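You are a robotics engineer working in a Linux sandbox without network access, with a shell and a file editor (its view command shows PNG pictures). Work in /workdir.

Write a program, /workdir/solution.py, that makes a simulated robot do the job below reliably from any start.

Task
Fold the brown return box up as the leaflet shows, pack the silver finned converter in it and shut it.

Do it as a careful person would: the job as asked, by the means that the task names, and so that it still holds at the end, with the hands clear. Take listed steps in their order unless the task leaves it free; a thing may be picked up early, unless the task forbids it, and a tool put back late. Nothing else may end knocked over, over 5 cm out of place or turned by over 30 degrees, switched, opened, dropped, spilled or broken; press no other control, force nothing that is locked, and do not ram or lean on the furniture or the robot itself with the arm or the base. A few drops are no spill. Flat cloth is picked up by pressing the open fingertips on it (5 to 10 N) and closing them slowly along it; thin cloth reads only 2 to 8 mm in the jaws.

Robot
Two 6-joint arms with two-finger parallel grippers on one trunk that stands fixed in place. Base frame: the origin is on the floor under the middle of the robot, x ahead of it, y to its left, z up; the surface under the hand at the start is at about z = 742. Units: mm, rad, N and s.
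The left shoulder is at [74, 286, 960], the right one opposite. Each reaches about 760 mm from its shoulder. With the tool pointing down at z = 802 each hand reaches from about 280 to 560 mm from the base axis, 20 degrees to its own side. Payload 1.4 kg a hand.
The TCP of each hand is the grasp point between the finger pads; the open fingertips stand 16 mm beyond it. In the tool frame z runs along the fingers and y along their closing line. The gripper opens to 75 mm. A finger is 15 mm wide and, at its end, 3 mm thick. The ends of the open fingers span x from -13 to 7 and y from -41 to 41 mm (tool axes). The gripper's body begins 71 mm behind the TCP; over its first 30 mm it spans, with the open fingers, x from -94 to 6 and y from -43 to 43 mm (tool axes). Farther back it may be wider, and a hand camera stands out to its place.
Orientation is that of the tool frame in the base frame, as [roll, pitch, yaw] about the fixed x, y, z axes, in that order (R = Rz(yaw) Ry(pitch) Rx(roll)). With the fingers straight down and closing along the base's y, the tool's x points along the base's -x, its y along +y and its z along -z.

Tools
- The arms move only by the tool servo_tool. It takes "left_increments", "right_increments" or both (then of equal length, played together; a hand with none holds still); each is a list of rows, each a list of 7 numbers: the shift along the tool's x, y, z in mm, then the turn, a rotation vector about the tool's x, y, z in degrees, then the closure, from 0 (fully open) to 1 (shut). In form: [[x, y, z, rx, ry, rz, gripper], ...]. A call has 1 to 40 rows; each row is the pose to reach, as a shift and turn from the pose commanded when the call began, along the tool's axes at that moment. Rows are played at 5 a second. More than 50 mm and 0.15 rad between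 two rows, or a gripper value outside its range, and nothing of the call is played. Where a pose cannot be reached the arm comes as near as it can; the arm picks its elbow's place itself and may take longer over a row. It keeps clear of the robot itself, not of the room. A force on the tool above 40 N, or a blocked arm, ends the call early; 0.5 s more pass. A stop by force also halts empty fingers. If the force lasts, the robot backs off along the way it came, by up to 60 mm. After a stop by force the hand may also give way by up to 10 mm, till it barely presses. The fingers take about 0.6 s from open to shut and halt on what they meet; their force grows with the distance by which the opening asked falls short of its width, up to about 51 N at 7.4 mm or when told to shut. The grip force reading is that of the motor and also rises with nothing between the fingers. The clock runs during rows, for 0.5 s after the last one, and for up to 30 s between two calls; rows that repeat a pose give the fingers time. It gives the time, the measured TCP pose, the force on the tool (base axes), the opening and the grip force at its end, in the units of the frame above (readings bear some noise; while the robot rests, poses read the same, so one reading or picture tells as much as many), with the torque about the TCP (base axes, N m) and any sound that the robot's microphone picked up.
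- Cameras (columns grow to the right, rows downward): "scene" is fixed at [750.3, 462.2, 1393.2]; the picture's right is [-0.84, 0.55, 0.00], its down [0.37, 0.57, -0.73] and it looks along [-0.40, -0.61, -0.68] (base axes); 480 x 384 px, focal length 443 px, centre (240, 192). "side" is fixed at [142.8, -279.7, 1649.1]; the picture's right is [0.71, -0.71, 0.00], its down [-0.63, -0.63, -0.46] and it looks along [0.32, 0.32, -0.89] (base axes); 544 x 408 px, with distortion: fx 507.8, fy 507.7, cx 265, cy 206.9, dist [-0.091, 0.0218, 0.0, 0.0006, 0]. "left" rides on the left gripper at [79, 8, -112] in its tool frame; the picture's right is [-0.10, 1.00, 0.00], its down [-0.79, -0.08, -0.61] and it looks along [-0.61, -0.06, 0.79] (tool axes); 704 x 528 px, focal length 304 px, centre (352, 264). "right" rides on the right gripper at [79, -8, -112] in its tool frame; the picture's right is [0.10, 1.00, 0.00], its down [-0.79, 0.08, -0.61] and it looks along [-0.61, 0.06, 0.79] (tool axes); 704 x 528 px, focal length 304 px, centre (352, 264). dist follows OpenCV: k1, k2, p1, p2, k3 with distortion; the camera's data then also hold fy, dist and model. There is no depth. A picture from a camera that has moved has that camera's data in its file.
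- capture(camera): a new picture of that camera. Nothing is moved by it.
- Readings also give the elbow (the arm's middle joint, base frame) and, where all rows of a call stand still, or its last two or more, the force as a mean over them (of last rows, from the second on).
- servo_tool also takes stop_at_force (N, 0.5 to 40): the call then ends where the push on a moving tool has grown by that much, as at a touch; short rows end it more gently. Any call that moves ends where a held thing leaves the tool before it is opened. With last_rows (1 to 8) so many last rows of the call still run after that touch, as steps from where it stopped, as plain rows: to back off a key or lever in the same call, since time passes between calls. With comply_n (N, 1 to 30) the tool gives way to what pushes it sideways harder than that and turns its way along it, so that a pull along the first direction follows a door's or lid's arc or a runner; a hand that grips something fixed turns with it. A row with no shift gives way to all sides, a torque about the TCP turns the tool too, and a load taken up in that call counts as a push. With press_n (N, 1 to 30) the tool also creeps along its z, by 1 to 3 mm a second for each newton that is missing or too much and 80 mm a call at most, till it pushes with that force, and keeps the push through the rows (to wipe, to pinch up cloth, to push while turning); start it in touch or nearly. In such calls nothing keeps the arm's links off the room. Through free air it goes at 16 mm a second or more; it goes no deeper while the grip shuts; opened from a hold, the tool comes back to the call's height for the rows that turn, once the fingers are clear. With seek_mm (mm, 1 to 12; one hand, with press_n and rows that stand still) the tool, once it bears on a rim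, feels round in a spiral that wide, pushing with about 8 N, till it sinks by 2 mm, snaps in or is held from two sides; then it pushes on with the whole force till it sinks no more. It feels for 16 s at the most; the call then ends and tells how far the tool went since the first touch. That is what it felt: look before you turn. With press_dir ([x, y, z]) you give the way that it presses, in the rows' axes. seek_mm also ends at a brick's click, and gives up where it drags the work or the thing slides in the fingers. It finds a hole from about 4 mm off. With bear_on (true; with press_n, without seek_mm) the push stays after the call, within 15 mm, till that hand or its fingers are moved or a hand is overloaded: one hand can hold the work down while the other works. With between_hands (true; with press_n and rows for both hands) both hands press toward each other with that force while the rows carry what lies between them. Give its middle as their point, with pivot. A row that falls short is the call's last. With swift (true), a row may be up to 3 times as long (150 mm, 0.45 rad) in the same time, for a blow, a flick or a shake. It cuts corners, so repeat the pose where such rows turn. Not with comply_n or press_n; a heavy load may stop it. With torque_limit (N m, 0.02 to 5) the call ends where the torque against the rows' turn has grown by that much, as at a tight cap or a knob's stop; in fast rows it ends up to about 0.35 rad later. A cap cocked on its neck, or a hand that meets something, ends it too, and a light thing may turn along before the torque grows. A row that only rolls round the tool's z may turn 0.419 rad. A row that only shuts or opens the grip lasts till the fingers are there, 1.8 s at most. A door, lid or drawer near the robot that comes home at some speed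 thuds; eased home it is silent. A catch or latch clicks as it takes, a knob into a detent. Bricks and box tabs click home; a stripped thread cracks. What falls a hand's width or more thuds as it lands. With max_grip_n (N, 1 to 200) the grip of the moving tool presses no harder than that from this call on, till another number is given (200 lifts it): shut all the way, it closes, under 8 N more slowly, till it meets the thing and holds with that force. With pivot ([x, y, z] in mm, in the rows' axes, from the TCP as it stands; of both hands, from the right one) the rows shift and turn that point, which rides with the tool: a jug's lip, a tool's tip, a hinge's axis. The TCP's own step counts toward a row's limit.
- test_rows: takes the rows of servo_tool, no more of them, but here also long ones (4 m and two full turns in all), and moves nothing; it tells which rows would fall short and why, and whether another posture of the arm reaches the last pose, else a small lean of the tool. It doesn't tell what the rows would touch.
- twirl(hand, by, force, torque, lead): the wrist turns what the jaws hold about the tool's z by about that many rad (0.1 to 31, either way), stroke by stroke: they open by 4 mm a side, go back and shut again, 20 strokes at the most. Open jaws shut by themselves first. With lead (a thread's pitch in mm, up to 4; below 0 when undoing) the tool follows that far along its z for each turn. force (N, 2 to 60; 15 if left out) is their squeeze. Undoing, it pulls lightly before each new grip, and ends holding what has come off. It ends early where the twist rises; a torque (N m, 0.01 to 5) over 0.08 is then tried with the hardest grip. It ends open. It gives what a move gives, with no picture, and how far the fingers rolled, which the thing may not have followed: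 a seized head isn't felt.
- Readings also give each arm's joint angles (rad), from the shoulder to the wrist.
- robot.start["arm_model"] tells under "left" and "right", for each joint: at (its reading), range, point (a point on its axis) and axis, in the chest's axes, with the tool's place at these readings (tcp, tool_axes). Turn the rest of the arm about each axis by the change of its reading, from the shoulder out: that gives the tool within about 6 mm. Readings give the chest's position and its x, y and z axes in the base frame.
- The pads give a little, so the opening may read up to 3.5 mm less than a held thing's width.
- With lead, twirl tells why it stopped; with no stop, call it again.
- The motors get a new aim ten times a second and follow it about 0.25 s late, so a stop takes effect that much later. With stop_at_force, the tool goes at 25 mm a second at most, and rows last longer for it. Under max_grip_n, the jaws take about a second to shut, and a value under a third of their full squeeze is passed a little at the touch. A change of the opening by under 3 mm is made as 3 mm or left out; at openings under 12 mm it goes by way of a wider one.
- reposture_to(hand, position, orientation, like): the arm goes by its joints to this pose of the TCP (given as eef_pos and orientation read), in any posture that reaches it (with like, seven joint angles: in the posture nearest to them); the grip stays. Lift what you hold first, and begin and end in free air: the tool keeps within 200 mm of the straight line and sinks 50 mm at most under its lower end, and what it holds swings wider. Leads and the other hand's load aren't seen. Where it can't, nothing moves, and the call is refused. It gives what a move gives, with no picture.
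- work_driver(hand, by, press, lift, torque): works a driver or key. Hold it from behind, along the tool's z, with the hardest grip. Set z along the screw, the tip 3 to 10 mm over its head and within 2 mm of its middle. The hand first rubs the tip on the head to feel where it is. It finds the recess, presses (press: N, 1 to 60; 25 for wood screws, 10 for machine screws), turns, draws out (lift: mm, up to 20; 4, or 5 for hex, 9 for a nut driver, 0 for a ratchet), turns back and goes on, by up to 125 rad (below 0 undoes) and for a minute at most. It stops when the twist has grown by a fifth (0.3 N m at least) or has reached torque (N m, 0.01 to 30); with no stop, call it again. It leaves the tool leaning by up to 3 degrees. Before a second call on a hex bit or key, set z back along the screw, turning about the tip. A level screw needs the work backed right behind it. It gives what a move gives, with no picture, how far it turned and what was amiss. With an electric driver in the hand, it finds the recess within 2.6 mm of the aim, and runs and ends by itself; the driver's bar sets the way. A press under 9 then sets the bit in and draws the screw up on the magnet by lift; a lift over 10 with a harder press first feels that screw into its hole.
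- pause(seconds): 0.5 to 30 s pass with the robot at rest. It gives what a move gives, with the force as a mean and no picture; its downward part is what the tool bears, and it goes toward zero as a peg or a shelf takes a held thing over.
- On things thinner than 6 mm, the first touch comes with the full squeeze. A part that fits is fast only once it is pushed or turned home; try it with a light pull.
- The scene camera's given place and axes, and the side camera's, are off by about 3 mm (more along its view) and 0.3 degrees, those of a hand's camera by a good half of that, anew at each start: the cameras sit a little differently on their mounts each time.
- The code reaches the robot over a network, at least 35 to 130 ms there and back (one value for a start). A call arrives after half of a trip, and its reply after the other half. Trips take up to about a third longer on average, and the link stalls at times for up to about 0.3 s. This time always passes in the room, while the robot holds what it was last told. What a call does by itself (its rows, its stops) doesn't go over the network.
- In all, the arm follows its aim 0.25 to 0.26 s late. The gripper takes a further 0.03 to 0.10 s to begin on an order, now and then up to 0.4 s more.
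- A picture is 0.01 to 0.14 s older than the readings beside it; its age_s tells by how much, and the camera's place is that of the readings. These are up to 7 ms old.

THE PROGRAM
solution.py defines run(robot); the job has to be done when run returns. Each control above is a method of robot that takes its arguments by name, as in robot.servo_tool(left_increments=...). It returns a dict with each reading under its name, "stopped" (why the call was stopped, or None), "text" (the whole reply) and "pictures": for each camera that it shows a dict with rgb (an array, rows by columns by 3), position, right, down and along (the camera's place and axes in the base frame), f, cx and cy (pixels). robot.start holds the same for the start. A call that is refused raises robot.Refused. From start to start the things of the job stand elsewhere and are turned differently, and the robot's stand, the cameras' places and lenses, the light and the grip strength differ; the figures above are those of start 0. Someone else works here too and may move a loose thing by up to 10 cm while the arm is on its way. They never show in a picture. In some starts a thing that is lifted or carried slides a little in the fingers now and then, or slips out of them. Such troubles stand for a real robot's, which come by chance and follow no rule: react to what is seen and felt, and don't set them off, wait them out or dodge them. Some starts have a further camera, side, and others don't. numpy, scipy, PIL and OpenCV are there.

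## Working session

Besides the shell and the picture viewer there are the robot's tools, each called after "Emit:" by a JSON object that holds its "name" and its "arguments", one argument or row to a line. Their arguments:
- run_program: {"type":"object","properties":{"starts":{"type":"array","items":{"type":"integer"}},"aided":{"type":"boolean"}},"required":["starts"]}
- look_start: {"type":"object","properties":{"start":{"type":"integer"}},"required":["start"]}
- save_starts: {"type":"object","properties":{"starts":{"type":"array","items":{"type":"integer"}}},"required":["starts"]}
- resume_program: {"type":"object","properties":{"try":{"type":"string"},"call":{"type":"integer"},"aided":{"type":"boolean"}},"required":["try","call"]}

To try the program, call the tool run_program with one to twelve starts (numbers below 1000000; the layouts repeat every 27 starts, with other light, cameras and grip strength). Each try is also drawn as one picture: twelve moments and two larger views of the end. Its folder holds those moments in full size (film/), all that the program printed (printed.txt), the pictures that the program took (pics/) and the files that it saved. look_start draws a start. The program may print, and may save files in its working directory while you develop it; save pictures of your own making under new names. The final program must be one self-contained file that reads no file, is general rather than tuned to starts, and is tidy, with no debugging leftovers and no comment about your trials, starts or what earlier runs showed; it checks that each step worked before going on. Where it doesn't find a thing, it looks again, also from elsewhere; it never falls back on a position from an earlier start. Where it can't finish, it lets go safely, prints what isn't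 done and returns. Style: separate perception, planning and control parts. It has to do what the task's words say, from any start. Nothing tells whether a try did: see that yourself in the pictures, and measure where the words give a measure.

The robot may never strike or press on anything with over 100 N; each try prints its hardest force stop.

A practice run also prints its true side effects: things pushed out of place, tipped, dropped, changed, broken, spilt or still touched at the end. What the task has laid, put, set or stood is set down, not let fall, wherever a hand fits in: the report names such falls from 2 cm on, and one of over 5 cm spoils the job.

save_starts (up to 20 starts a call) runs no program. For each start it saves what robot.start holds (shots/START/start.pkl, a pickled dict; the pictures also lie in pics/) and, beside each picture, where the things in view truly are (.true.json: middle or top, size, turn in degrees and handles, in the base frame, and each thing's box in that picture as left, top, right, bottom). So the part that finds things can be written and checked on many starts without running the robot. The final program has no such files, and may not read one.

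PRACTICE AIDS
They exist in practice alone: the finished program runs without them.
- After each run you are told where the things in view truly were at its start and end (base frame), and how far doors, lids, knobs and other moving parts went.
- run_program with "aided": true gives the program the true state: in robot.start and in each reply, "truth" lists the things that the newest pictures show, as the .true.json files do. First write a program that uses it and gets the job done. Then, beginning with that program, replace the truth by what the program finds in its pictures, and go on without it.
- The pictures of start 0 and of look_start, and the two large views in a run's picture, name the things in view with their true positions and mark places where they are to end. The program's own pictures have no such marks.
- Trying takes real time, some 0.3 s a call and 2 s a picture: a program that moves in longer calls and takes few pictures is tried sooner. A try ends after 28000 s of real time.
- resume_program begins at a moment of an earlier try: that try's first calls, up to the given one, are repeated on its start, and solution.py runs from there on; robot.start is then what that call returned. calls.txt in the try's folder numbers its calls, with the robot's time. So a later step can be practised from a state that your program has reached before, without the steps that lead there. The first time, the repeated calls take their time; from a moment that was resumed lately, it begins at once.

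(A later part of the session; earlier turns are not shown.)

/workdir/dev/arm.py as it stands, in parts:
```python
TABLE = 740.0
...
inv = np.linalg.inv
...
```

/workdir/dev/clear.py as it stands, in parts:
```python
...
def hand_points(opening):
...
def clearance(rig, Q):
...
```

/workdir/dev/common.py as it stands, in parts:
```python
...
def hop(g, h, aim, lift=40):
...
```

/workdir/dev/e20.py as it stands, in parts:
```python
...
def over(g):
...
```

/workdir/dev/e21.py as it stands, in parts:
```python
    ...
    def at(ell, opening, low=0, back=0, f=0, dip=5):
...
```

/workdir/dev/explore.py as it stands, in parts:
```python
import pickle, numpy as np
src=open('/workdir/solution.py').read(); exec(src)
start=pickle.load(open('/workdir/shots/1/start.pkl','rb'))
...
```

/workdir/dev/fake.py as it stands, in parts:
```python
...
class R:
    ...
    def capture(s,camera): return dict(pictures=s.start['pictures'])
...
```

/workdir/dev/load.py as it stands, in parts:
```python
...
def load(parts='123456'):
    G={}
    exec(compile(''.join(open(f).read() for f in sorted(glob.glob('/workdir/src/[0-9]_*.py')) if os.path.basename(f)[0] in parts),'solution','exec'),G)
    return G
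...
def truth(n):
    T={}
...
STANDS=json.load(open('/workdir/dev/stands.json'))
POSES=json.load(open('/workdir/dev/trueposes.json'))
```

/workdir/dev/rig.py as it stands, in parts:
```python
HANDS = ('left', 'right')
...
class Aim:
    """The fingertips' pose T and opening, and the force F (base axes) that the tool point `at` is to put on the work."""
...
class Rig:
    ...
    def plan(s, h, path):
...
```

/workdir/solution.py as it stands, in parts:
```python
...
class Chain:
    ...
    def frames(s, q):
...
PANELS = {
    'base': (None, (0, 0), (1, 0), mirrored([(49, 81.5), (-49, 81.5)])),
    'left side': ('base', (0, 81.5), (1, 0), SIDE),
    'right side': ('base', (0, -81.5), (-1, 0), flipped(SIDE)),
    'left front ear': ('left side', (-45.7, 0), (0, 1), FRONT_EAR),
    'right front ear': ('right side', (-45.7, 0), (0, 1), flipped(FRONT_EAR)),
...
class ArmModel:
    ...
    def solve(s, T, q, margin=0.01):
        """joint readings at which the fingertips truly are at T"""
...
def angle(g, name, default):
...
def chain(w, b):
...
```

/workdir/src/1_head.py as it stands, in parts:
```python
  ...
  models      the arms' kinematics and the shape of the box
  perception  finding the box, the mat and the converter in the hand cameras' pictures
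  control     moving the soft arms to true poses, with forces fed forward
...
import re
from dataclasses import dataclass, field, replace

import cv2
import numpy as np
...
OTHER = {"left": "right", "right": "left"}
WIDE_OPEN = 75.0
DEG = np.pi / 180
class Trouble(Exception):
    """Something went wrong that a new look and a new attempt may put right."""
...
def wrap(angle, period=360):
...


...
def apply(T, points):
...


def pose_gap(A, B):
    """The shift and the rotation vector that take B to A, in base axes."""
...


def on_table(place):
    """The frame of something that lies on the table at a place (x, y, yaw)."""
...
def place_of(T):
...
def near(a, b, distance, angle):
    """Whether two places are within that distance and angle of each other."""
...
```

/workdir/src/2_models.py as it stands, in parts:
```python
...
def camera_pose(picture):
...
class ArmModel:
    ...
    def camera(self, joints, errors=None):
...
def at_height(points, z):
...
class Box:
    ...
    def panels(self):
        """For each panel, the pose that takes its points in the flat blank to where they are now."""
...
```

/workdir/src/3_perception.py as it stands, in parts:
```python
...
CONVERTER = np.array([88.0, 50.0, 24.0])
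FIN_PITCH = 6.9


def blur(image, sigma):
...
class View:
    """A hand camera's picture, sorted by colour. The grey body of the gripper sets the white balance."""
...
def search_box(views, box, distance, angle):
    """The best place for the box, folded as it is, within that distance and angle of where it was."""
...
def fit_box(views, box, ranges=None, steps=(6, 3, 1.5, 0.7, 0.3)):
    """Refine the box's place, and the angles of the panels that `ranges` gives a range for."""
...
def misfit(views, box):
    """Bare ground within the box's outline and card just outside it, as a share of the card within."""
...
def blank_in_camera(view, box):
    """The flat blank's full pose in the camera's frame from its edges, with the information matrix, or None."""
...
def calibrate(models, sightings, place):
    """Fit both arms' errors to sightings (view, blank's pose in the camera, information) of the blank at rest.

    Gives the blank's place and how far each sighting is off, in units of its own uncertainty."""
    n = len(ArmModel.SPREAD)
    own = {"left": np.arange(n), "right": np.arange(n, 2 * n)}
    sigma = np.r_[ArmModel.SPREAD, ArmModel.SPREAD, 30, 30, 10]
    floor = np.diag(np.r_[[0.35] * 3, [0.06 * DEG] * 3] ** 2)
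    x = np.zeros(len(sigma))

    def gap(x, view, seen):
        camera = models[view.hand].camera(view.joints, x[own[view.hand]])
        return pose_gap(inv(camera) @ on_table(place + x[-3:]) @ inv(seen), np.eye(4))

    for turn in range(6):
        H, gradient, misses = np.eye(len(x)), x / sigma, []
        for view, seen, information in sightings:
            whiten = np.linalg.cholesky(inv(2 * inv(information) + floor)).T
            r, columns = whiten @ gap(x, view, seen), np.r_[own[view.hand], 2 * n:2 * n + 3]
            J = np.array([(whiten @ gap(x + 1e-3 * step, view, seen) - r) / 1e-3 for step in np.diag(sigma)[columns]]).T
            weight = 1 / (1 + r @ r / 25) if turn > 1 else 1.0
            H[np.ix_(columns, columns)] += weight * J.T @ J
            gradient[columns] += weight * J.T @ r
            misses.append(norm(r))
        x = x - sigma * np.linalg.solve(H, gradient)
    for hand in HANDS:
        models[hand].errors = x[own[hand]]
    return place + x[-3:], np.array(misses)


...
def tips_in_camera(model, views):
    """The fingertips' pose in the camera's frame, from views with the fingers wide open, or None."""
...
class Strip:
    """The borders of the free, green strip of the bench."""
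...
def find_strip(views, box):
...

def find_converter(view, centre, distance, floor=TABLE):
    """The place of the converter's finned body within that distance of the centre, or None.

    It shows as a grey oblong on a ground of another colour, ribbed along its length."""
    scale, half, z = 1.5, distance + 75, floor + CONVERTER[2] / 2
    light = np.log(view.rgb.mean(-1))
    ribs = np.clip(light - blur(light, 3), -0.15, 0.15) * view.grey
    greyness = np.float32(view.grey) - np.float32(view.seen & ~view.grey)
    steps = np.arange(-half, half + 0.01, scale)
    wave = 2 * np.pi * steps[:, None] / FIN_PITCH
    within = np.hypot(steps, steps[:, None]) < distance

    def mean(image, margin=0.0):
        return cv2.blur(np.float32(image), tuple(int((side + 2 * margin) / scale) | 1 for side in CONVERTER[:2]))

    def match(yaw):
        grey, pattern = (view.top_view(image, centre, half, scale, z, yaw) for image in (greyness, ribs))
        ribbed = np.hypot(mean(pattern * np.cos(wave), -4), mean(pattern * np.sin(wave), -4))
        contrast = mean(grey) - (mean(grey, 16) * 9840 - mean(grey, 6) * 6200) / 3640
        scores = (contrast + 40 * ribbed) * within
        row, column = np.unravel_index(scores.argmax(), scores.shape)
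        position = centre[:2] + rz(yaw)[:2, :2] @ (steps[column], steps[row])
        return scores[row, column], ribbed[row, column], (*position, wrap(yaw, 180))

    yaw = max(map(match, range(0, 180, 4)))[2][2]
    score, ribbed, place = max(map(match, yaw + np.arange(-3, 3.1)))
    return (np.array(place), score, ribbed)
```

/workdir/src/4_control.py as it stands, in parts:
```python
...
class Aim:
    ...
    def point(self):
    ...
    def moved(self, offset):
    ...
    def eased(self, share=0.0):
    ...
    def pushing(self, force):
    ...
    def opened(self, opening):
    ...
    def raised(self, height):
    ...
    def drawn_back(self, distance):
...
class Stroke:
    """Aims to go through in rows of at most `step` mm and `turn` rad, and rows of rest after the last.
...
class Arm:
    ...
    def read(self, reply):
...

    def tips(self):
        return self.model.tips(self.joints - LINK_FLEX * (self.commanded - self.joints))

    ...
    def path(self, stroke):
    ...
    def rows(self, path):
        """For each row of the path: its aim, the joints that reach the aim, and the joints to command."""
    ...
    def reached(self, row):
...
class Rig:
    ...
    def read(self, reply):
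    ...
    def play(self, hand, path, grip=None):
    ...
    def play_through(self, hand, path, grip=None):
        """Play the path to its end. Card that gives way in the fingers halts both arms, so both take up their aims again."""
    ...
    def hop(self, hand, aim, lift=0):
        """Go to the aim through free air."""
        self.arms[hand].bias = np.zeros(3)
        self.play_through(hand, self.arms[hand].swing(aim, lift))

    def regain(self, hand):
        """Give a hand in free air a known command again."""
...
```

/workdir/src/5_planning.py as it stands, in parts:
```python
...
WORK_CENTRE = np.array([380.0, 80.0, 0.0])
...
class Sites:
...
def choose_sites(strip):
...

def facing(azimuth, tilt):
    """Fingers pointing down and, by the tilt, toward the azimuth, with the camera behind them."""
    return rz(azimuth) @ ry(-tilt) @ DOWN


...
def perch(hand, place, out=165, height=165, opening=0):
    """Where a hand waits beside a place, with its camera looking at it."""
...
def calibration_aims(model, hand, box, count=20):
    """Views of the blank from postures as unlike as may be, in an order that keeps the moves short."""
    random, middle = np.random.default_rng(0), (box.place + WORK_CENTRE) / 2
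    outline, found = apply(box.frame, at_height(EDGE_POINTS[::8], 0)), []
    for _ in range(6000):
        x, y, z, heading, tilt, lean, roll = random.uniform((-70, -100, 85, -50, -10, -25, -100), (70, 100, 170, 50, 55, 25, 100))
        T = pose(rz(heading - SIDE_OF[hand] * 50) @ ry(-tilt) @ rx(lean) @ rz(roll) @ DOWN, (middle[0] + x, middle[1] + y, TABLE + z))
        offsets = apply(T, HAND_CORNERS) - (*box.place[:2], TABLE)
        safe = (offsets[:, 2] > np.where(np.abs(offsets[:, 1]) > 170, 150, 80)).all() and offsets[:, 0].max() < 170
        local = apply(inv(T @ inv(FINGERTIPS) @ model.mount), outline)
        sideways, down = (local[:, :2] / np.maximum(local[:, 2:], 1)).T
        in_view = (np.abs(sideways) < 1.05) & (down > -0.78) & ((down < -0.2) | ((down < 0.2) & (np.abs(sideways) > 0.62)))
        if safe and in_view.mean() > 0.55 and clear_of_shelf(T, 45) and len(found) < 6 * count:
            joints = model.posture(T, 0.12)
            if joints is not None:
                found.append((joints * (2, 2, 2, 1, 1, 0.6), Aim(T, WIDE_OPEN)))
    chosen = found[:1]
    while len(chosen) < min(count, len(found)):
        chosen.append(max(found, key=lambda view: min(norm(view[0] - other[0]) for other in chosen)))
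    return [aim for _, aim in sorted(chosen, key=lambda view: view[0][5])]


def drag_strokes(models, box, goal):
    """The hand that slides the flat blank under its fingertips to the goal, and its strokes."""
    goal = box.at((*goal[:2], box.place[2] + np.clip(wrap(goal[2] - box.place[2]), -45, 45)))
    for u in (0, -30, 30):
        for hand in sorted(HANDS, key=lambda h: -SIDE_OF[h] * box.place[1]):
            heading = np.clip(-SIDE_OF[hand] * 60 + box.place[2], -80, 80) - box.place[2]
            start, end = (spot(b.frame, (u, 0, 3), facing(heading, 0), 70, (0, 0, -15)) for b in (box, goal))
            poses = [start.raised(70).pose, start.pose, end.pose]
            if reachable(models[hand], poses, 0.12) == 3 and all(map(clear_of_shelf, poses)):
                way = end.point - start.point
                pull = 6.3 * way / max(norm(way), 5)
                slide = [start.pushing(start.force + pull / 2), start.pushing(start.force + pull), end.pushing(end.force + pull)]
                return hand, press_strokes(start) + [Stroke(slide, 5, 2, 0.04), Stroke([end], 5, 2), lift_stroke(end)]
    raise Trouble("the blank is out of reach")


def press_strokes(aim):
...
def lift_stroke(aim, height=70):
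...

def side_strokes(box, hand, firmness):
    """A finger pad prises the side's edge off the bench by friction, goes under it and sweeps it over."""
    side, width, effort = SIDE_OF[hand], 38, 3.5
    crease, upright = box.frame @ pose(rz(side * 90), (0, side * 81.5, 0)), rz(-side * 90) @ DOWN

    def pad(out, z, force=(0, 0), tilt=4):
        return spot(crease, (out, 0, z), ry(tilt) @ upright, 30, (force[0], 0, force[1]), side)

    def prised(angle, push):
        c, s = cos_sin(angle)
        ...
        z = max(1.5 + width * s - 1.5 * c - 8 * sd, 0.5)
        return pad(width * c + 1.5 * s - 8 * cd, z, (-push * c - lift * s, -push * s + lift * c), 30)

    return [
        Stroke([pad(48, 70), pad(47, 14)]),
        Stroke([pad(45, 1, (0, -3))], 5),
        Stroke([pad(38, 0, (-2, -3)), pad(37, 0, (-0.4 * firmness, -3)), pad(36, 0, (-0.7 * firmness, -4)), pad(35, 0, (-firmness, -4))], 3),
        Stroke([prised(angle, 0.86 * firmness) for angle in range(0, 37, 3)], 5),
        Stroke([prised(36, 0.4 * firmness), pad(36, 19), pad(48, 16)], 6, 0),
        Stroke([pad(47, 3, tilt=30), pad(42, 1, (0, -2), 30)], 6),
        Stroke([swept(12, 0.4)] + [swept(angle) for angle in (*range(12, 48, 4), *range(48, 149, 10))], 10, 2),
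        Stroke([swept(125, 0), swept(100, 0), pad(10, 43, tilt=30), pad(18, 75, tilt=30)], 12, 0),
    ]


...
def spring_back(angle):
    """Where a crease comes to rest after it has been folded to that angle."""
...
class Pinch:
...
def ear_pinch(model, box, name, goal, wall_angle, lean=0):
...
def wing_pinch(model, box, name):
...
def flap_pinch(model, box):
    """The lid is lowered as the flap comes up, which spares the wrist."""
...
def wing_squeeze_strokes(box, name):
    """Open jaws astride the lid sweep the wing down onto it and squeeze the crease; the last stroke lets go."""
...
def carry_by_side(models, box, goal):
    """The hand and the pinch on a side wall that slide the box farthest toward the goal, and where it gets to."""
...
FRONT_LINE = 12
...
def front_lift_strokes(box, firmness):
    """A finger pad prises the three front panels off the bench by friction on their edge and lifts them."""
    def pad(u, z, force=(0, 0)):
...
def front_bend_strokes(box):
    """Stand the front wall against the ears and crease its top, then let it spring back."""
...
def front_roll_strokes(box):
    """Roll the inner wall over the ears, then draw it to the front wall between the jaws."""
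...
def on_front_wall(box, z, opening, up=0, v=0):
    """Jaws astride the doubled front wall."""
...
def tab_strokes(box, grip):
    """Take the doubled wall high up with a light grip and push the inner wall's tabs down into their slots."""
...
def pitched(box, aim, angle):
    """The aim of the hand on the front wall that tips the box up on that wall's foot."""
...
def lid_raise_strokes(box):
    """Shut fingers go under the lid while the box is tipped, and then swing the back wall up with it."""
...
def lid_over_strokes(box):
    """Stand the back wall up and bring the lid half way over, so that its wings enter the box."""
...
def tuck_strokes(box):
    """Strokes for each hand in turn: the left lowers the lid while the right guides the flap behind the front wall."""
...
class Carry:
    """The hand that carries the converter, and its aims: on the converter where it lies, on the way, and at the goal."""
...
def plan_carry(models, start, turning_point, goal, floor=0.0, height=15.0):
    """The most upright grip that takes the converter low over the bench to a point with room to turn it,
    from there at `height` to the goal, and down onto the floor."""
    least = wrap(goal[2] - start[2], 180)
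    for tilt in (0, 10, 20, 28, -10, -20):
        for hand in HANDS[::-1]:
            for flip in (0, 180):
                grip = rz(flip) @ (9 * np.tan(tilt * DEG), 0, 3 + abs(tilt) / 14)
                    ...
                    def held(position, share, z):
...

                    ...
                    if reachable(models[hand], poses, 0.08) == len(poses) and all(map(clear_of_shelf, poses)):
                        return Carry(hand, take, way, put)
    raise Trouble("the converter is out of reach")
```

```bash
cd /workdir; python3 - <<'E'
p='/workdir/src/5_planning.py'; s=open(p).read()
s=s.replace('''                        return Carry(hand, take, way, put)
    raise Trouble("the converter is out of reach")
''','''                        return Carry(hand, take, way, put)
    return None
''').replace('''from there at `height` to the goal, and down onto the floor."""''','''from there at `height` to the goal, and down onto the floor; None if there is no such grip."""''')
# split the side strokes
s=s.replace('''def side_strokes(box, hand, firmness):
    """A finger pad prises the side's edge off the bench by friction, goes under it and sweeps it over."""''','''def side_strokes(box, hand, firmness):
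    """A finger pad prises the side's edge off the bench by friction, if need be, goes under it and sweeps it over."""''')
s=s.replace('''    return [
        Stroke([pad(48, 70), pad(47, 14)]),''','''    prise = [
        Stroke([pad(48, 70), pad(47, 14)]),''')
s=s.replace('''        Stroke([prised(36, 0.4 * firmness), pad(36, 19), pad(48, 16)], 6, 0),
        Stroke([pad(47, 3, tilt=30)''','''        Stroke([prised(36, 0.4 * firmness), pad(36, 19), pad(48, 16)], 6, 0),
    ]
    return (prise if box.angles[hand + " side"] < 12 else [Stroke([pad(52, 70, tilt=30), pad(50, 16, tilt=30)])]) + [
        Stroke([pad(47, 3, tilt=30)''')
open(p,'w').write(s)
p='/workdir/src/3_perception.py'; s=open(p).read()
s=s.replace('''def find_converter(view, centre, distance, floor=TABLE):
    """The place of the converter's finned body within that distance of the centre, or None.
''','''def find_converter(views, centre, distance, floor=TABLE):
    """The place of the converter's finned body within that distance of the centre, or None."""
    score, place = max(converter_match(view, centre, distance, floor) for view in views)
    return np.array(place) if score > 1.8 else None


def converter_match(view, centre, distance, floor):
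    """How well the likeliest place in a view matches the converter, and that place.
''')
s=s.replace('''        return scores[row, column], ribbed[row, column], (*position, wrap(yaw, 180))

    yaw = max(map(match, range(0, 180, 4)))[2][2]
    score, ribbed, place = max(map(match, yaw + np.arange(-3, 3.1)))
    return (np.array(place), score, ribbed)
''','''        return scores[row, column], (*position, wrap(yaw, 180))

    yaw = max(map(match, range(0, 180, 4)))[1][2]
    return max(map(match, yaw + np.arange(-3, 3.1)))
''')
open(p,'w').write(s)
E
cat > src/6_job.py <<'E'
# -------------------------------------------------------------------------------------- the job

FRONT = ("front wall", "wall top", "inner wall")
WINGS = ("left wing", "right wing")
FOLD_RANGES = {
    "left side": (0, 100), "right side": (0, 100), "left front ear": (0, 110), "right front ear": (0, 110),
    "left back ear": (-95, 110), "right back ear": (-95, 110), "front wall": (0, 92), "wall top": (0, 95), "inner wall": (0, 105),
    "back wall": (0, 92), "lid": (-5, 100), "left wing": (0, 110), "right wing": (0, 110), "flap": (0, 110),
}
LOOKOUTS = ((165, 165), (110, 200), (210, 190))


@dataclass(frozen=True)
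class Step:
    """A goal, the test that it is reached, the action that gets there, and the panels that may move meanwhile."""

    goal: str
    reached: object
    action: object
    panels: tuple = ()
    attempts: int = 4


class Job:
    def __init__(self, robot):
        self.rig = Rig(robot)
        self.arms = self.rig.arms
        self.models = {hand: arm.model for hand, arm in self.arms.items()}
        self.box = Box(WORK_CENTRE)
        self.strip = self.sites = self.converter = None
        self.holds = {}
        self.watched = ()
        self.attempt = 0
        self.creased_wings = set()
        self.packed = False

    def steps(self):
        def folded(name, least):
            return lambda: self.box.angles[name] * np.sign(least) >= abs(least)

        def box_at(site, distance=12, angle=6):
            return lambda: near(self.box.place, getattr(self.sites, site), distance, angle)

        yield Step("find the blank and calibrate the arms on it", lambda: self.sites is not None, self.calibrate)
        yield Step("put the converter out of the way", self.converter_parked, self.park_converter, attempts=7)
        yield Step("lay the blank straight", box_at("sides"), lambda: self.drag(self.sites.sides), attempts=7)
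        for hand in HANDS:
            name = f"{hand} side"
            yield Step(f"fold up the {name}", folded(name, 52), partial(self.fold_side, hand), (name,))
        for hand in HANDS[::-1]:
            side, front, back = (f"{hand} {part}" for part in ("side", "front ear", "back ear"))
            yield Step(f"fold in the {front}", folded(front, 72), partial(self.fold_ear, front, 160, 80), (side, front))
            yield Step(f"prop the {side} on its back ear", folded(back, -38), partial(self.fold_ear, back, -130, 88), (side, back))
        yield Step("turn the box crosswise", box_at("front"), self.turn_box, attempts=6)
        yield Step("lift the front wall", folded("front wall", 17), self.lift_front, FRONT)
        yield Step("crease the front wall's top", lambda: sum(self.box.angles[name] for name in FRONT) > 65, self.bend_front, FRONT)
        yield Step("roll the inner wall in and lock its tabs", folded("front wall", 76), self.lock_front, FRONT)
        for hand in HANDS:
            name = f"{hand} back ear"
            yield Step(f"fold in the {name}", folded(name, 83), partial(self.fold_in_back_ear, name), (name,))
        yield Step("raise the back wall", folded("back wall", 26), self.raise_back_wall, ("back wall", "lid"))
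        for name in WINGS:
            yield Step(f"fold the {name}", folded(name, 66), partial(self.fold_wing, name), ("back wall", name))
        for name in WINGS:
            yield Step(f"crease the {name}", lambda: name in self.creased_wings, partial(self.crease_wing, name), ("back wall", name))
        yield Step("fold the flap", folded("flap", 56), self.fold_flap, ("back wall", "lid", "flap"))
        yield Step("pack the converter", lambda: self.packed, self.pack, ("back wall",), attempts=6)
        yield Step("shut the lid", lambda: self.box.angles["back wall"] > 78 < self.box.angles["lid"], self.shut, ("back wall", "lid"))

    def achieve(self, step):
        """Work at a step until a look at the box shows that it is done."""
        self.watched = step.panels
        for self.attempt in range(step.attempts):
            if step.reached():
                return True
            try:
                step.action()
                self.look()
            except Trouble as trouble:
                print(f"Trying to {step.goal}: {trouble}.")
                self.start_afresh()
        return step.reached()

    def start_afresh(self):
        self.let_go()
        try:
            if self.sites is not None:
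                self.look()
        except Trouble as trouble:
            print(f"Looking again: {trouble}.")

    def let_go(self):
        """Both hands let go of what they hold and draw clear of the box."""
        for hand in sorted(HANDS, key=lambda hand: hand in self.holds):
            for _ in range(3):
                try:
                    self.release(hand)
                    break
                except Trouble as trouble:
                    print(f"Drawing back the {hand} hand: {trouble}.")

    # Looking

    def free_hands(self):
        return [hand for hand in HANDS if hand not in self.holds]

    def views_from(self, place, out, height, opening=0):
        for hand in self.free_hands():
            self.rig.hop(hand, perch(hand, place, out, height, opening))
        return [self.rig.view(hand) for hand in HANDS]

    def look(self):
        """Find the box anew, from other places too if need be."""
        ranges = {name: FOLD_RANGES[name] for name in self.watched}
        for lookout in LOOKOUTS:
            views = self.views_from(self.box.place, *lookout)
            box = fit_box(views, self.box, ranges)
            if misfit(views, box) > POOR_FIT:
                box = fit_box(views, search_box(views, self.box, 130, 60), ranges)
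            if misfit(views, box) <= POOR_FIT:
                self.box = box
                return views
        raise Trouble("the box is not to be seen")

    def check_box_in_place(self):
        before = self.box.place
        self.look()
        if not near(before, self.box.place, 12, 7):
            raise Trouble("the box has moved")

    def find_blank(self):
        for offset in (0, -70, 70):
            views = self.views_from(WORK_CENTRE + (0, offset, 0), 130, 200, WIDE_OPEN)
            for view in views:
                box = search_box([view], Box(WORK_CENTRE), 200, 180)
                if blank_in_camera(view, box) is not None:
                    return box
        raise Trouble("the blank is not to be seen")

    def calibrate(self):
        """Both cameras view the flat blank from many postures, which tells where the hands truly are."""
        self.box = self.find_blank()
        views = self.views_from(self.box.place, *LOOKOUTS[0], WIDE_OPEN)
        for hand in HANDS:
            self.rig.hop(OTHER[hand], perch(OTHER[hand], self.box.place, 250, 200, WIDE_OPEN))
            for aim in calibration_aims(self.models[hand], hand, self.box):
                self.rig.hop(hand, aim, 25)
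                views.append(self.rig.view(hand))
            self.rig.hop(hand, perch(hand, self.box.place, 250, 200, WIDE_OPEN), 25)
        views += self.views_from(self.box.place, *LOOKOUTS[0], WIDE_OPEN)
        poses = [blank_in_camera(view, search_box([view], self.box, 60, 18)) for view in views]
        sightings = [(view, *found) for view, found in zip(views, poses) if found is not None]
        if min(sum(view.hand == hand for view, _, _ in sightings) for hand in HANDS) < 12:
            raise Trouble("the blank shows in too few pictures")
        errors, place, misses = calibrate(self.models, sightings, self.box.place)
        if np.percentile(misses, 90) > 12:
            raise Trouble("the blank has moved")
        for hand, arm in self.arms.items():
            tips = tips_in_camera(arm.model, [view for view in views if view.hand == hand])
            arm.recalibrate(errors[hand], tips)
        for view in views:
            view.camera = self.models[view.hand].camera(view.joints)
        self.box = Box(place)
        self.strip = find_strip(views, self.box)
        self.sites = choose_sites(self.strip)

    def locate_converter(self):
        """Look for the converter where it was seen last, then all over the strip."""
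        self.let_go()
        x, y = WORK_CENTRE[0], self.strip.right
        spots = [(x, y + 130), (x + 60, y + 190), (x - 70, y + 190), (x, y + 280)]
        for place in ([] if self.converter is None else [self.converter + (0, 60, 0)]) + spots:
            self.converter = find_converter(self.views_from(place, 110, 190), np.array([x + 20, place[1] - 40]), 250)
            if self.converter is not None:
                return
        raise Trouble("the converter is not to be seen")

    # Holding and working

    def release(self, hand):
        """The hand lets go, draws back along its fingers and rises."""
        arm = self.arms[hand]
        aim = arm.aim.eased()
        if aim.point[2] < TABLE + 100:
            loose = aim.opened(max(aim.opening, 24) if arm.opening > 1.2 else 0)
            away = loose.raised(6).drawn_back(45)
            self.rig.run(hand, Stroke([arm.aim.eased(0.5), aim], 10, 0), Stroke([loose], rest=2, grip=FULL_GRIP),
                         Stroke([loose.raised(6), away, away.raised(max(TABLE + 105 - away.point[2], 0))], 15, 0))
        self.holds.pop(hand, None)
        if hand in self.rig.adrift:
            self.rig.regain(hand)

    def hold(self, hand, plan):
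        """Hold the box down at the planned spot, unless the hand does so already."""
        if self.holds.get(hand) is plan:
            return
        self.let_go()
        self.holds[hand] = plan
        self.rig.hop(OTHER[hand], perch(OTHER[hand], self.box.place))
        self.rig.hop(hand, plan(self.box, hand).raised(67))
        self.check_box_in_place()
        self.rig.run(hand, *press_strokes(plan(self.box, hand)))
        self.check_box_in_place()

    def clamp(self):
        """The right hand takes the box by its doubled front wall, unless it has it already."""
        if self.holds.get("right") is on_front_wall:
            return
        self.let_go()
        self.look()
        self.holds["right"] = on_front_wall
        self.perform("right", [Stroke([on_front_wall(self.box, z, 36) for z in (85, 52)]), Stroke([on_front_wall(self.box, 14, 36)], 10),
                               Stroke([on_front_wall(self.box, 14, 0)], rest=6, grip=30)])
        if not 5 < self.arms["right"].opening < 14:
            raise Trouble("the fingers missed the front wall")
        self.check_box_in_place()

    def perform(self, hand, strokes):
        self.rig.hop(hand, strokes[0].aims[0])
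        self.rig.run(hand, *strokes)

    def pinch(self, hand, pinch):
        self.perform(hand, pinch.take)
        if not 0.8 < self.arms[hand].opening < 5:
            raise Trouble("the fingers missed the card")
        self.rig.run(hand, *pinch.turn, *pinch.let_go)

    def expect(self, angles):
        self.box = self.box.folded(angles)

    def move_box_by_clamp(self, site):
        self.clamp()
        if not near(self.box.place, site, 12, 6):
            grasp = inv(self.box.frame) @ self.arms["right"].aim.pose
            start, end = (Aim(frame @ grasp, 0) for frame in (self.box.frame, on_table(site)))
            self.rig.run("right", Stroke([start.raised(4), end.raised(4), end.pushing((0, 0, -10))], 10, 2, 0.06))
            self.box = self.box.at(site)
            self.look()

    def carry_converter(self, plan):
        """Take the converter where it is seen from right above it, and set it down as planned."""
        for _ in range(3):
            carry = plan(self.converter)
            if carry is None:
                raise Trouble("the converter is out of reach")
            hand, arm, before = carry.hand, self.arms[carry.hand], self.converter
            self.rig.hop(OTHER[hand], perch(OTHER[hand], self.box.place, 250, 200))
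            self.rig.hop(hand, carry.take.opened(WIDE_OPEN).raised(67))
            self.converter = find_converter([self.rig.view(hand)], before, 130)
            if self.converter is None:
                raise Trouble("the converter is gone")
            if norm(self.converter[:2] - before[:2]) < 25 and abs(wrap(self.converter[2] - before[2], 180)) < 15:
                break
        carry = plan(self.converter)
        if carry is None or carry.hand != hand:
            raise Trouble("the converter has moved")
        self.perform(hand, [Stroke([carry.take.opened(WIDE_OPEN).raised(height) for height in (67, 35)], within=3, tries=2)])
        self.rig.run(hand, Stroke([carry.take.opened(WIDE_OPEN).moved(arm.bias * (1, 1, 0))], 12), Stroke([carry.take], rest=5, grip=FULL_GRIP))
        if not 44 < arm.opening < 55:
            self.open_and_rise(hand, WIDE_OPEN)
            raise Trouble("the fingers missed the converter")
        try:
            self.rig.play(hand, arm.path(Stroke(carry.way, 12)))
            self.rig.run(hand, Stroke(carry.way[-1:], within=2))
            self.rig.play(hand, arm.path(Stroke([carry.put.moved(arm.bias * (1, 1, 0))], 6, 2)))
        finally:
            self.open_and_rise(hand, 57)

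    def open_and_rise(self, hand, opening):
        loose = self.arms[hand].aim.eased().opened(opening)
        self.rig.run(hand, Stroke([loose], rest=3), Stroke([loose.raised(70)], 10, 0))

    # The steps' actions

    def converter_parked(self):
        return self.converter is not None and near(self.converter, self.sites.parking, 20, 12)

    def park_converter(self):
        parking = self.sites.parking
        turning = np.array([430, self.strip.right + 85, 0])
        if covers(self.box, parking, 65):
            return self.drag(self.box.place + (0, 70, 0))
        self.locate_converter()
        if not self.converter_parked():
            self.carry_converter(lambda start: plan_carry(self.models, start, turning, parking) or plan_carry(self.models, start, turning, turning))
            self.converter = parking
            self.locate_converter()

    def drag(self, goal):
        hand, strokes, end = drag_strokes(self.models, self.box, goal)
        self.rig.hop(OTHER[hand], perch(OTHER[hand], self.box.place, 250, 200))
        self.perform(hand, strokes)
        self.box = end

    def fold_side(self, hand):
        self.hold(OTHER[hand], hold_on_base)
        self.perform(hand, side_strokes(self.box, hand, 14 + 2.5 * self.attempt))
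        self.expect({f"{hand} side": 69})

    def fold_ear(self, name, goal, wall_angle):
        hand = name.split()[0]
        self.hold(OTHER[hand], hold_on_lid)
        pinch = ear_pinch(self.models[hand], self.box, name, goal, wall_angle)
        self.pinch(hand, pinch)
        self.expect({name: spring_back(pinch.angle)})

    def turn_box(self):
        self.let_go()
        self.look()
        hand, pinch, end = carry_by_side(self.models, self.box, self.sites.front)
        self.rig.hop(OTHER[hand], perch(OTHER[hand], self.box.place, 250, 200))
        self.pinch(hand, pinch)
        self.box = end

    def lift_front(self):
        self.hold("left", hold_between_ears)
        self.perform("right", front_lift_strokes(self.box, 12 + 2 * self.attempt))
        self.expect({"front wall": 33, "wall top": 5})

    def bend_front(self):
        self.hold("left", hold_between_ears)
        self.perform("right", front_bend_strokes(self.box))
        self.expect({"front wall": 53, "wall top": 35})

    def lock_front(self):
        self.hold("left", hold_between_ears)
        self.perform("right", front_roll_strokes(self.box))
        self.rig.clicks = 0
        for grip in (16, 24, 34, 50):
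            if self.rig.clicks < 2:
                self.rig.run("right", *tab_strokes(self.box, grip))
        self.rig.run("right", Stroke([on_front_wall(self.box, 10, 20, v=FRONT_LINE)], 8, 2, grip=FULL_GRIP),
                     Stroke([on_front_wall(self.box, 80, 28, v=FRONT_LINE)], 8, 0))
        if self.rig.clicks:
            self.expect({"front wall": 89, "wall top": 81, "inner wall": 98, "left side": 88, "right side": 88,
                         "left front ear": 90, "right front ear": 90})

    def fold_in_back_ear(self, name):
        self.hold("right", hold_on_front_wall)
        pinch = ear_pinch(self.models["left"], self.box, name, 172, 88, 9)
        self.pinch("left", pinch)
        self.expect({name: spring_back(min(pinch.angle, 160))})

    def raise_back_wall(self):
        self.clamp()
        level = self.arms["right"].aim.eased()
        reach, swing = lid_raise_strokes(self.box)
        self.rig.run("right", Stroke([pitched(self.box, level, 10)], 5, 1, 0.04))
        try:
            self.perform("left", reach)
        finally:
            self.rig.run("right", Stroke([level.pushing((0, 0, -8))], 5, 1, 0.04))
        self.rig.run("left", *swing)
        self.expect({"back wall": 43})

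    def fold_wing(self, name):
        self.move_box_by_clamp(self.sites.wings)
        pinch = wing_pinch(self.models["left"], self.box, name)
        self.pinch("left", pinch)
        self.expect({name: spring_back(pinch.angle)})

    def crease_wing(self, name):
        self.move_box_by_clamp(self.sites.packing)
        self.rig.run("right", Stroke([self.arms["right"].aim.pushing((0, 0, -20))], 5))
        *squeeze, let_go = wing_squeeze_strokes(self.box, name)
        self.perform("left", squeeze)
        if 4 < self.arms["left"].opening < 8.5:
            self.creased_wings.add(name)
            self.expect({name: 94})
        self.rig.run("left", let_go)

    def fold_flap(self):
        self.hold("right", hold_on_front_wall)
        pinch = flap_pinch(self.models["left"], self.box)
        self.pinch("left", pinch)
        self.expect({"flap": spring_back(pinch.angle), "back wall": 22})

    def converter_in_box(self):
        place = find_converter(self.views_from(self.box.place, 60, 170), self.box.place, 40, TABLE + CARD)
        return place is not None and abs(wrap(place[2] - self.box.place[2] - 90, 180)) < 25

    def pack(self):
        self.let_go()
        if self.attempt == 0 or not self.converter_in_box():
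            self.locate_converter()
            self.look()
            turning, inside = apply(self.box.frame, [(-115, 0, 0), (1.7, 0, 0)])
            self.carry_converter(lambda start: plan_carry(self.models, start, turning, (*inside[:2], self.box.place[2] + 90), CARD, 48))
        self.packed = self.converter_in_box()

    def shut(self):
        self.hold("right", hold_on_front_wall)
        self.perform("left", lid_over_strokes(self.box))
        self.holds.clear()
        for hand, stroke in tuck_strokes(self.box):
            self.rig.run(hand, stroke)
        self.expect({"back wall": 88, "lid": 93, "flap": 90})


def run(robot):
    job = Job(robot)
    steps = list(job.steps())
    for index, step in enumerate(steps):
        if not job.achieve(step):
            job.let_go()
            print("Not done:", "; ".join(left.goal for left in steps[index:]) + ".")
            return
    print("The box is folded, packed and shut.")
E
```

```text
(no output)
```

```bash
cd /workdir; python3 - <<'E'
def sub(p,a,b,n=1):
    p='/workdir/src/'+p; s=open(p).read(); assert s.count(a)>=1,(p,a); open(p,'w').write(s.replace(a,b) if n==0 else s.replace(a,b,n))
sub('1_head.py','from dataclasses import dataclass, field, replace\n','from dataclasses import dataclass, field, replace\nfrom functools import partial\n')
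sub('1_head.py','finding the box, the mat and the converter',"finding the box, the free strip and the converter")
sub('3_perception.py','''    for hand in HANDS:
        models[hand].errors = x[own[hand]]
    return place + x[-3:], np.array(misses)''','''    return {hand: x[own[hand]] for hand in HANDS}, place + x[-3:], np.array(misses)''')
sub('3_perception.py',"Gives the blank's place and how far","Gives the errors, the blank's place and how far")
sub('3_perception.py','FIN_PITCH = 6.9\n','FIN_PITCH = 6.9\nPOOR_FIT = 0.15\n')
sub('4_control.py','''    def tips(self):
        return self.model.tips(''','''    def recalibrate(self, errors, tips_in_camera):
        self.model.errors = errors
        if tips_in_camera is not None:
            self.model.tips_in_camera = tips_in_camera
        self.aim = replace(self.aim, pose=self.model.tips(self.planned))

    def tips(self):
        return self.model.tips(''')
sub('4_control.py','''        self.arms[hand].bias = np.zeros(3)
        self.play_through(hand, self.arms[hand].swing(aim, lift))''','''        arm = self.arms[hand]
        arm.bias = np.zeros(3)
        if norm(pose_gap(aim.pose, arm.aim.pose) * POSE_WEIGHTS) > 8 or aim.opening != arm.aim.opening:
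            self.play_through(hand, arm.swing(aim, lift) + [aim] * 2)''')
sub('5_planning.py','''    """The hand that slides the flat blank under its fingertips to the goal, and its strokes."""''','''    """The hand that slides the flat blank under its fingertips toward the goal, its strokes, and where it gets to."""''')
sub('5_planning.py','Stroke([end], 5, 2), lift_stroke(end)]\n','Stroke([end], 5, 2), lift_stroke(end)], goal\n')
sub('5_planning.py','''def facing(azimuth, tilt):''','''def covers(box, place, margin):
    """Whether the flat blank comes within the margin of a place."""
    return norm(apply(box.frame, at_height(EDGE_POINTS, 0))[:, :2] - place[:2], axis=1).min() < margin


def facing(azimuth, tilt):''')
sub('6_job.py','lambda: name in self.creased_wings, partial','lambda name=name: name in self.creased_wings, partial')
sub('6_job.py','''        finally:
            self.open_and_rise(hand, 57)
''','''        except Trouble:
            if arm.opening > 40:
                self.rig.play(hand, arm.path(Stroke([arm.aim.moved((0, 0, carry.put.point[2] - arm.aim.point[2]))], 6)))
            raise
        finally:
            self.open_and_rise(hand, 57)
''')
E
cat > src/mk.sh <<'E'
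#!/bin/bash
# mk.sh [dev]  -> /workdir/solution.py
cd /workdir/src; python3 - "$@" <<'P'
import glob,sys
parts=[open(f).read().strip('\n') for f in sorted(glob.glob('[0-9]_*.py'))]
if len(sys.argv)>1: parts.append(open('/workdir/dev/wrap.py').read().replace('FROM = None','FROM = %r'%(tuple(sys.argv[2:4]) or None,)))
open('/workdir/solution.py','w').write('\n\n\n'.join(parts)+'\n')
P
E
chmod +x src/mk.sh
cat > dev/wrap.py <<'E'
# ---- development wrapper: logs estimates against the truth, saves states and views
import pickle, time, os
FROM = None
SHORT = {n: ''.join(w[0] for w in n.split()) for n in PANELS}; SHORT.update(flap='fl', lid='lid')
class Logged:
    def __init__(s, robot):
        s.robot, s.start, s.Refused, s.calls, s.truth, s.fresh, s.log, s.t = robot, robot.start, robot.Refused, 0, {}, {}, [], 0
        s.note(robot.start)
    def note(s, r):
        s.t = r.get('time_s', s.t)
        if 'truth' in r:
            s.fresh = {t['name'].replace('brown return box', '').replace('lid wing', 'wing').replace('lid flap', 'flap').strip() or 'box': t for t in r['truth']}
            s.truth.update(s.fresh)
    def __getattr__(s, name):
        if name.startswith('__'): raise AttributeError(name)
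        def call(**k):
            try: r = getattr(s.robot, name)(**k)
            except s.robot.Refused: s.calls += 1; raise
            s.calls += 1; s.note(r)
            if r.get('stopped'): print('   STOP call', s.calls, r['stopped'][:110])
            if name != 'capture':
                extra = [l for l in r['text'].splitlines() if l.startswith('heard') or 'reach' in l]
                if extra: print('   call', s.calls, extra[0][:130])
                s.log.append(dict(call=s.calls, name=name, text=r['text'], truth=s.fresh, hand=next((h for h in HANDS if h + '_increments' in k), None)))
            return r
        return call
def true_place(t):
    pairs = [((0, 0), t['box']['centre'][:2])] if 'box' in t else []
    pairs += [(p, t[k]['pivot'][:2]) for k, p in (('left side', (0, 81.5)), ('right side', (0, -81.5)), ('front wall', (-49, 0)), ('back wall', (49, 0))) if k in t]
    if len(pairs) < 2: return None
    a, b = (np.array([complex(*p[i]) for p in pairs]) for i in (0, 1))
    w = np.angle(((b - b.mean()) * (a - a.mean()).conj()).sum()); c = b.mean() - a.mean() * np.exp(1j * w)
    return np.array([c.real, c.imag, w / DEG])
def r1(v): return np.round(np.array(v, float), 1).tolist()
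class DevRig(Rig):
    def view(s, hand):
        picture = s.robot.capture(camera=hand)["pictures"][hand]; model = s.arms[hand].model
        joints = model.chain.solve(camera_pose(picture) @ inv(model.mount), s.arms[hand].joints)[0]
        v = View(picture, hand, joints, model.camera(joints)); v.raw = dict(picture={k: (np.uint8(x) if k == 'rgb' else x) for k, x in picture.items()}, hand=hand, joints=joints, call=s.robot.calls, truth=dict(s.robot.fresh))
        s.seen.append(v); return v
    def play(s, hand, path, grip=None):
        try: Rig.play(s, hand, path, grip)
        finally:
            a = s.arms[hand]; R = s.robot; B = inv(s.job.box.frame)
            if R.log: R.log[-1]['dev'] = 'aim %s is %s open %.1f' % (np.round(apply(B, a.aim.point)).tolist(), np.round(apply(B, apply(a.tips(), a.aim.contact))).tolist(), a.opening)
class DevJob(Job):
    def __init__(s, robot):
        Job.__init__(s, robot); s.rig.__class__ = DevRig; s.rig.seen = []; s.rig.job = s; s.looks = []
    def keep(s, kind, views, **more):
        s.looks.append(dict(kind=kind, views=[dict(v.raw, camera=v.camera) for v in views], truth=dict(s.rig.robot.truth), watched=s.watched, holds=list(s.holds), **more))
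    def look(s):
        before = s.box; R = s.rig.robot; n = len(s.rig.seen)
        try: views = Job.look(s)
        except Trouble: s.keep('lost', s.rig.seen[n:], before=(before.place, before.angles)); raise
        t = {**s.rig.seen[-2].raw['truth'], **R.fresh}; p = true_place(t)
        line = '  look %d (call %d) %s misfit %.2f' % (len(s.looks), R.calls, r1(s.box.place), misfit(views, s.box))
        if p is not None: line += ' err %s' % r1(s.box.place - p)
        print(line, ' '.join('%s %.0f/%s' % (SHORT[k], s.box.angles[k], '%.0f' % t[k]['now'] if k in t else '?') for k in PANELS if k in s.watched or (k in t and abs(t[k].get('now', 0) - s.box.angles[k]) > 9)), '(%d views)' % (len(s.rig.seen) - n) * (len(s.rig.seen) - n > 2))
        s.keep('look', views, before=(before.place, before.angles), after=(s.box.place, s.box.angles)); s.rig.seen.clear()
        return views
    def calibrate(s):
        try: Job.calibrate(s)
        finally: s.keep('calibrate', s.rig.seen, after=(s.box.place, s.box.angles)); s.rig.seen.clear()
        print('  strip', r1(list(vars(s.strip).values())), {h: r1(m.errors[:6] / DEG) + r1((m.mount @ m.tips_in_camera)[:3, 3]) for h, m in s.models.items()})
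_find, _calibrate = find_converter, calibrate
def calibrate(models, sightings, place):
    out = _calibrate(models, sightings, place); print('  sightings', len(sightings), 'misses', r1(np.percentile(out[2], (50, 90, 100)))); return out
def find_converter(views, centre, distance, floor=TABLE):
    score, place = max(converter_match(view, centre, distance, floor) for view in views); t = JOB.rig.robot.truth.get('silver finned converter')
    print('  converter %d' % len(JOB.looks), r1(place), 'score %.2f' % score, 'true', t and (t['centre'], t['yaw'], t.get('tilt')))
    JOB.keep('converter', views, args=(centre, distance, floor)); return _find(views, centre, distance, floor)
def state(job):
    arms = {h: dict({k: v for k, v in vars(a).items() if k not in ('model', 'aim')}, aim=vars(a.aim), errors=a.model.errors, tips=a.model.tips_in_camera) for h, a in job.arms.items()}
    return dict(start={k: v for k, v in job.rig.robot.start.items() if k != 'pictures'}, calls=job.rig.robot.calls, truth=job.rig.robot.truth, arms=arms, box=(job.box.place, job.box.angles), strip=job.strip and vars(job.strip),
                holds={h: f.__name__ for h, f in job.holds.items()}, converter=job.converter, creased=set(job.creased_wings), packed=job.packed)
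def restore(job, S):
    for h, a in job.arms.items():
        d = dict(S['arms'][h]); a.model.errors, a.model.tips_in_camera = d.pop('errors'), d.pop('tips'); a.aim = Aim(**d.pop('aim')); vars(a).update(d)
    job.rig.robot.calls, job.rig.robot.truth = S['calls'], S['truth']; job.box = Box(*S['box']); job.strip = Strip(**S['strip']); job.sites = choose_sites(job.strip)
    job.holds = {h: globals()[f] for h, f in S['holds'].items()}; job.converter, job.creased_wings, job.packed = S['converter'], S['creased'], S['packed']
def run(robot):
    global JOB
    R = Logged(robot); first = 0
    if FROM:
        first = int(FROM[1]) + 1; S = pickle.load(open('/workdir/runs/%s/state_%s.pkl' % FROM, 'rb')); R.start = S['start']
    JOB = job = DevJob(R)
    if FROM: restore(job, S)
    steps = list(job.steps())
    try:
        for k, step in enumerate(steps):
            if k < first: continue
            ok = job.achieve(step); print('== %d %s: %s, attempts %d, call %d, t %.0f' % (k, step.goal, 'ok' if ok else 'FAILED', job.attempt, R.calls, R.t), flush=True)
            if not ok: job.let_go(); return
            pickle.dump(state(job), open('state_%d.pkl' % k, 'wb'))
    finally:
        for look in job.looks:
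            for v in look['views']:
                if not isinstance(v['picture']['rgb'], bytes): v['picture']['rgb'] = cv2.imencode('.png', v['picture']['rgb'])[1].tobytes()
        pickle.dump(job.looks, open('looks.pkl', 'wb'))
        with open('trace.txt', 'w') as f:
            for e in R.log:
                t = e['truth']; p = true_place(t); force = re.search(r'%s_force: (.*)' % e['hand'], e['text'])
                f.write('%d %s %s F%s | %s %s\n' % (e['call'], e['hand'], e.get('dev', ''), force and force[1], p is not None and r1(p) or '', ' '.join('%s%.0f' % (SHORT[k], t[k]['now']) for k in PANELS if k in t and abs(t[k].get('now', 0)) > 2)))
E
cat > dev/fake2.py <<'E'
"""Dry run of the job's motions with perfect arms and no pictures: reach and clearance."""
import sys; sys.path.insert(0,'/workdir/dev')
from load import *
G=load(); globals().update(G)
exec(open('/workdir/dev/clear.py').read().split('def arm_points')[0])
def arm_points(m,q):
    _,P,_=m.chain.frames(q+m.errors[:6]); seg=lambda a,b:[a+(b-a)*t for t in np.linspace(0,1,8)]
    return np.array(seg(P[2],P[3])+seg(P[3],P[4])+seg(P[4],P[5]))
def scenery_gap(P,stand):
    L=P-[*stand,740]
    boxes=[((305,525,0),(420,660,78)),((150,-112,0),(270,-8,26)),((45,-115,0),(115,-45,27)),((140,-323,0),(270,-140,108)),((455,-400,0),(700,900,300))]
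    return min(np.linalg.norm(np.maximum(np.maximum(np.array(lo)-L,L-hi),0),axis=1).min() for lo,hi in boxes)
def box_gap(P,box):
    best=1e9
    for name,F in box.panels().items():
        L=apply(inv(F),P); poly=OUTLINES[name]; lo,hi=np.r_[poly.min(0),0],np.r_[poly.max(0),3]
        best=min(best,np.linalg.norm(np.maximum(np.maximum(lo-L,L-hi),0),axis=1).min())
    return best
class Robot:
    class Refused(Exception): pass
    def __init__(s,n): s.start=start(n)
class FakeRig(Rig):
    hopping=False
    def hop(s,hand,aim,lift=0):
        s.hopping=True; Rig.hop(s,hand,aim,lift); s.hopping=False
    def play(s,hand,path,grip=None):
        arm=s.arms[hand]; rows=arm.rows(path); s.rows+=len(rows); o=s.arms[OTHER[hand]]; s.calls+=1
        Ho=apply(o.model.tips(o.planned),hand_points(o.aim.opening)); Ao=arm_points(o.model,o.planned); to,ta=cKDTree(Ho),cKDTree(Ao)
        w=dict(hands=1e9,shelf=1e9,table=1e9,joint=1e9,scenery=1e9,box=1e9,conv=1e9)
        for aim,q,c in rows[::-1][::2]:
            L=hand_points(aim.opening); H=apply(arm.model.tips(q),L); A=arm_points(arm.model,q)
            w['table']=min(w['table'],H[L[:,2]<-30,2].min()-740); w['shelf']=min(w['shelf'],np.hypot(np.maximum(H[:,0]-165,0),np.maximum(H[:,2]-855,0)).min())
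            w['scenery']=min(w['scenery'],scenery_gap(H,s.stand)); ch=arm.model.chain; w['joint']=min(w['joint'],np.degrees(np.minimum(c-ch.low,ch.high-c).min()))
            w['hands']=min(w['hands'],to.query(H)[0].min(),to.query(A)[0].min()-40,ta.query(H)[0].min()-40,ta.query(A)[0].min()-70)
            if s.hopping: w['box']=min(w['box'],box_gap(H,s.job.box))
            if 'converter' not in s.goal and s.job.converter is not None and not s.job.packed:
                Lc=np.abs(apply(inv(on_table(s.job.converter)),H)-(0,0,12)); w['conv']=min(w['conv'],norm(np.maximum(Lc-(58,25,12),0),axis=1).min())
        bad={k:round(v) for k,v in w.items() if v<dict(hands=12,shelf=12,table=6,joint=1,scenery=15,box=12,conv=12)[k]}
        if bad: print('   !!',s.goal,'|',hand,'hop' if s.hopping else 'run',s.calls,bad,np.round(apply(inv(s.job.box.frame),rows[-1][0].point)))
        arm.reached(rows[-1]); arm.joints=arm.commanded=arm.planned
        thick=49.6 if 'converter' in s.goal else 6 if 'crease' in s.goal and hand=='left' else 8.7 if s.job.holds.get(hand) is on_front_wall else 0 if hand in s.job.holds else 2
        arm.opening=max(arm.aim.opening,thick); s.clicks=2
        if 'converter' in s.goal and arm.aim.force[2]==-3: s.job.true_converter=np.r_[arm.aim.point[:2],wrap(place_of(arm.aim.pose)[2],180)]
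    def view(s,hand): return None
class FakeJob(Job):
    def look(s): s.views_from(s.box.place,*LOOKOUTS[0])
    def calibrate(s):
        s.views_from(WORK_CENTRE,130,200,WIDE_OPEN); s.box=Box(s.true_box); s.views_from(s.box.place,*LOOKOUTS[0],WIDE_OPEN)
        for hand in HANDS:
            s.rig.hop(OTHER[hand],perch(OTHER[hand],s.box.place,250,200,WIDE_OPEN)); aims=calibration_aims(s.models[hand],hand,s.box)
            if len(aims)<20: print('   only',len(aims),'views')
            for aim in aims: s.rig.hop(hand,aim,25)
            s.rig.hop(hand,perch(hand,s.box.place,250,200,WIDE_OPEN),25)
        s.views_from(s.box.place,*LOOKOUTS[0],WIDE_OPEN); e,y=s.rig.stand; s.strip=Strip(e,e+450,y,y+435); s.sites=choose_sites(s.strip)
        for h,a in s.arms.items(): a.recalibrate(ERR[h],None)
G['find_converter']=lambda *a: job.true_converter
for n in map(int,sys.argv[1:]):
    rng=np.random.default_rng(n); ERR={h:np.r_[rng.normal(0,2*DEG,6)*float(os.environ.get('E',0)),np.zeros(20)] for h in HANDS}
    job=FakeJob(Robot(n)); rig=job.rig; rig.__class__=FakeRig; rig.job,rig.stand,rig.rows,rig.calls=job,STANDS[str(n%27)],0,0
    p=POSES[n%27]; job.true_box=np.array([p[0],p[1],np.degrees(p[2])]); c=truth(n)['silver finned converter']; job.true_converter=np.array([*c['centre'][:2],wrap(c['yaw'],180)])
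    print('start',n,rig.stand)
    for step in job.steps():
        rig.goal=step.goal; ok=job.achieve(step)
        if not ok or job.attempt>1: print('  ',step.goal,ok,'attempts',job.attempt,{k:round(job.box.angles[k]) for k in step.panels})
        if not ok: break
    print('  rows',rig.rows,'calls',rig.calls,{k:round(v) for k,v in job.box.angles.items()} if not ok else '')
E
time python3 dev/fake2.py 1
```

```text
start 1 [200, -200]
   turn the box crosswise True attempts 2 {}
   fold in the left back ear True attempts 2 {'left back ear': 88}
   !! fold the left wing | left run 250 {'shelf': 0} [119. 101.  68.]
   !! fold the left wing | left run 251 {'shelf': 1} [109.  96.  76.]
   !! pack the converter | left hop 309 {'hands': -24} [ 58.  18. 170.]
   !! pack the converter | right hop 310 {'hands': 1} [-61.   2. 170.]
  rows 3677 calls 334 
real	0m27.728s
user	0m27.679s
sys	0m0.108s
```

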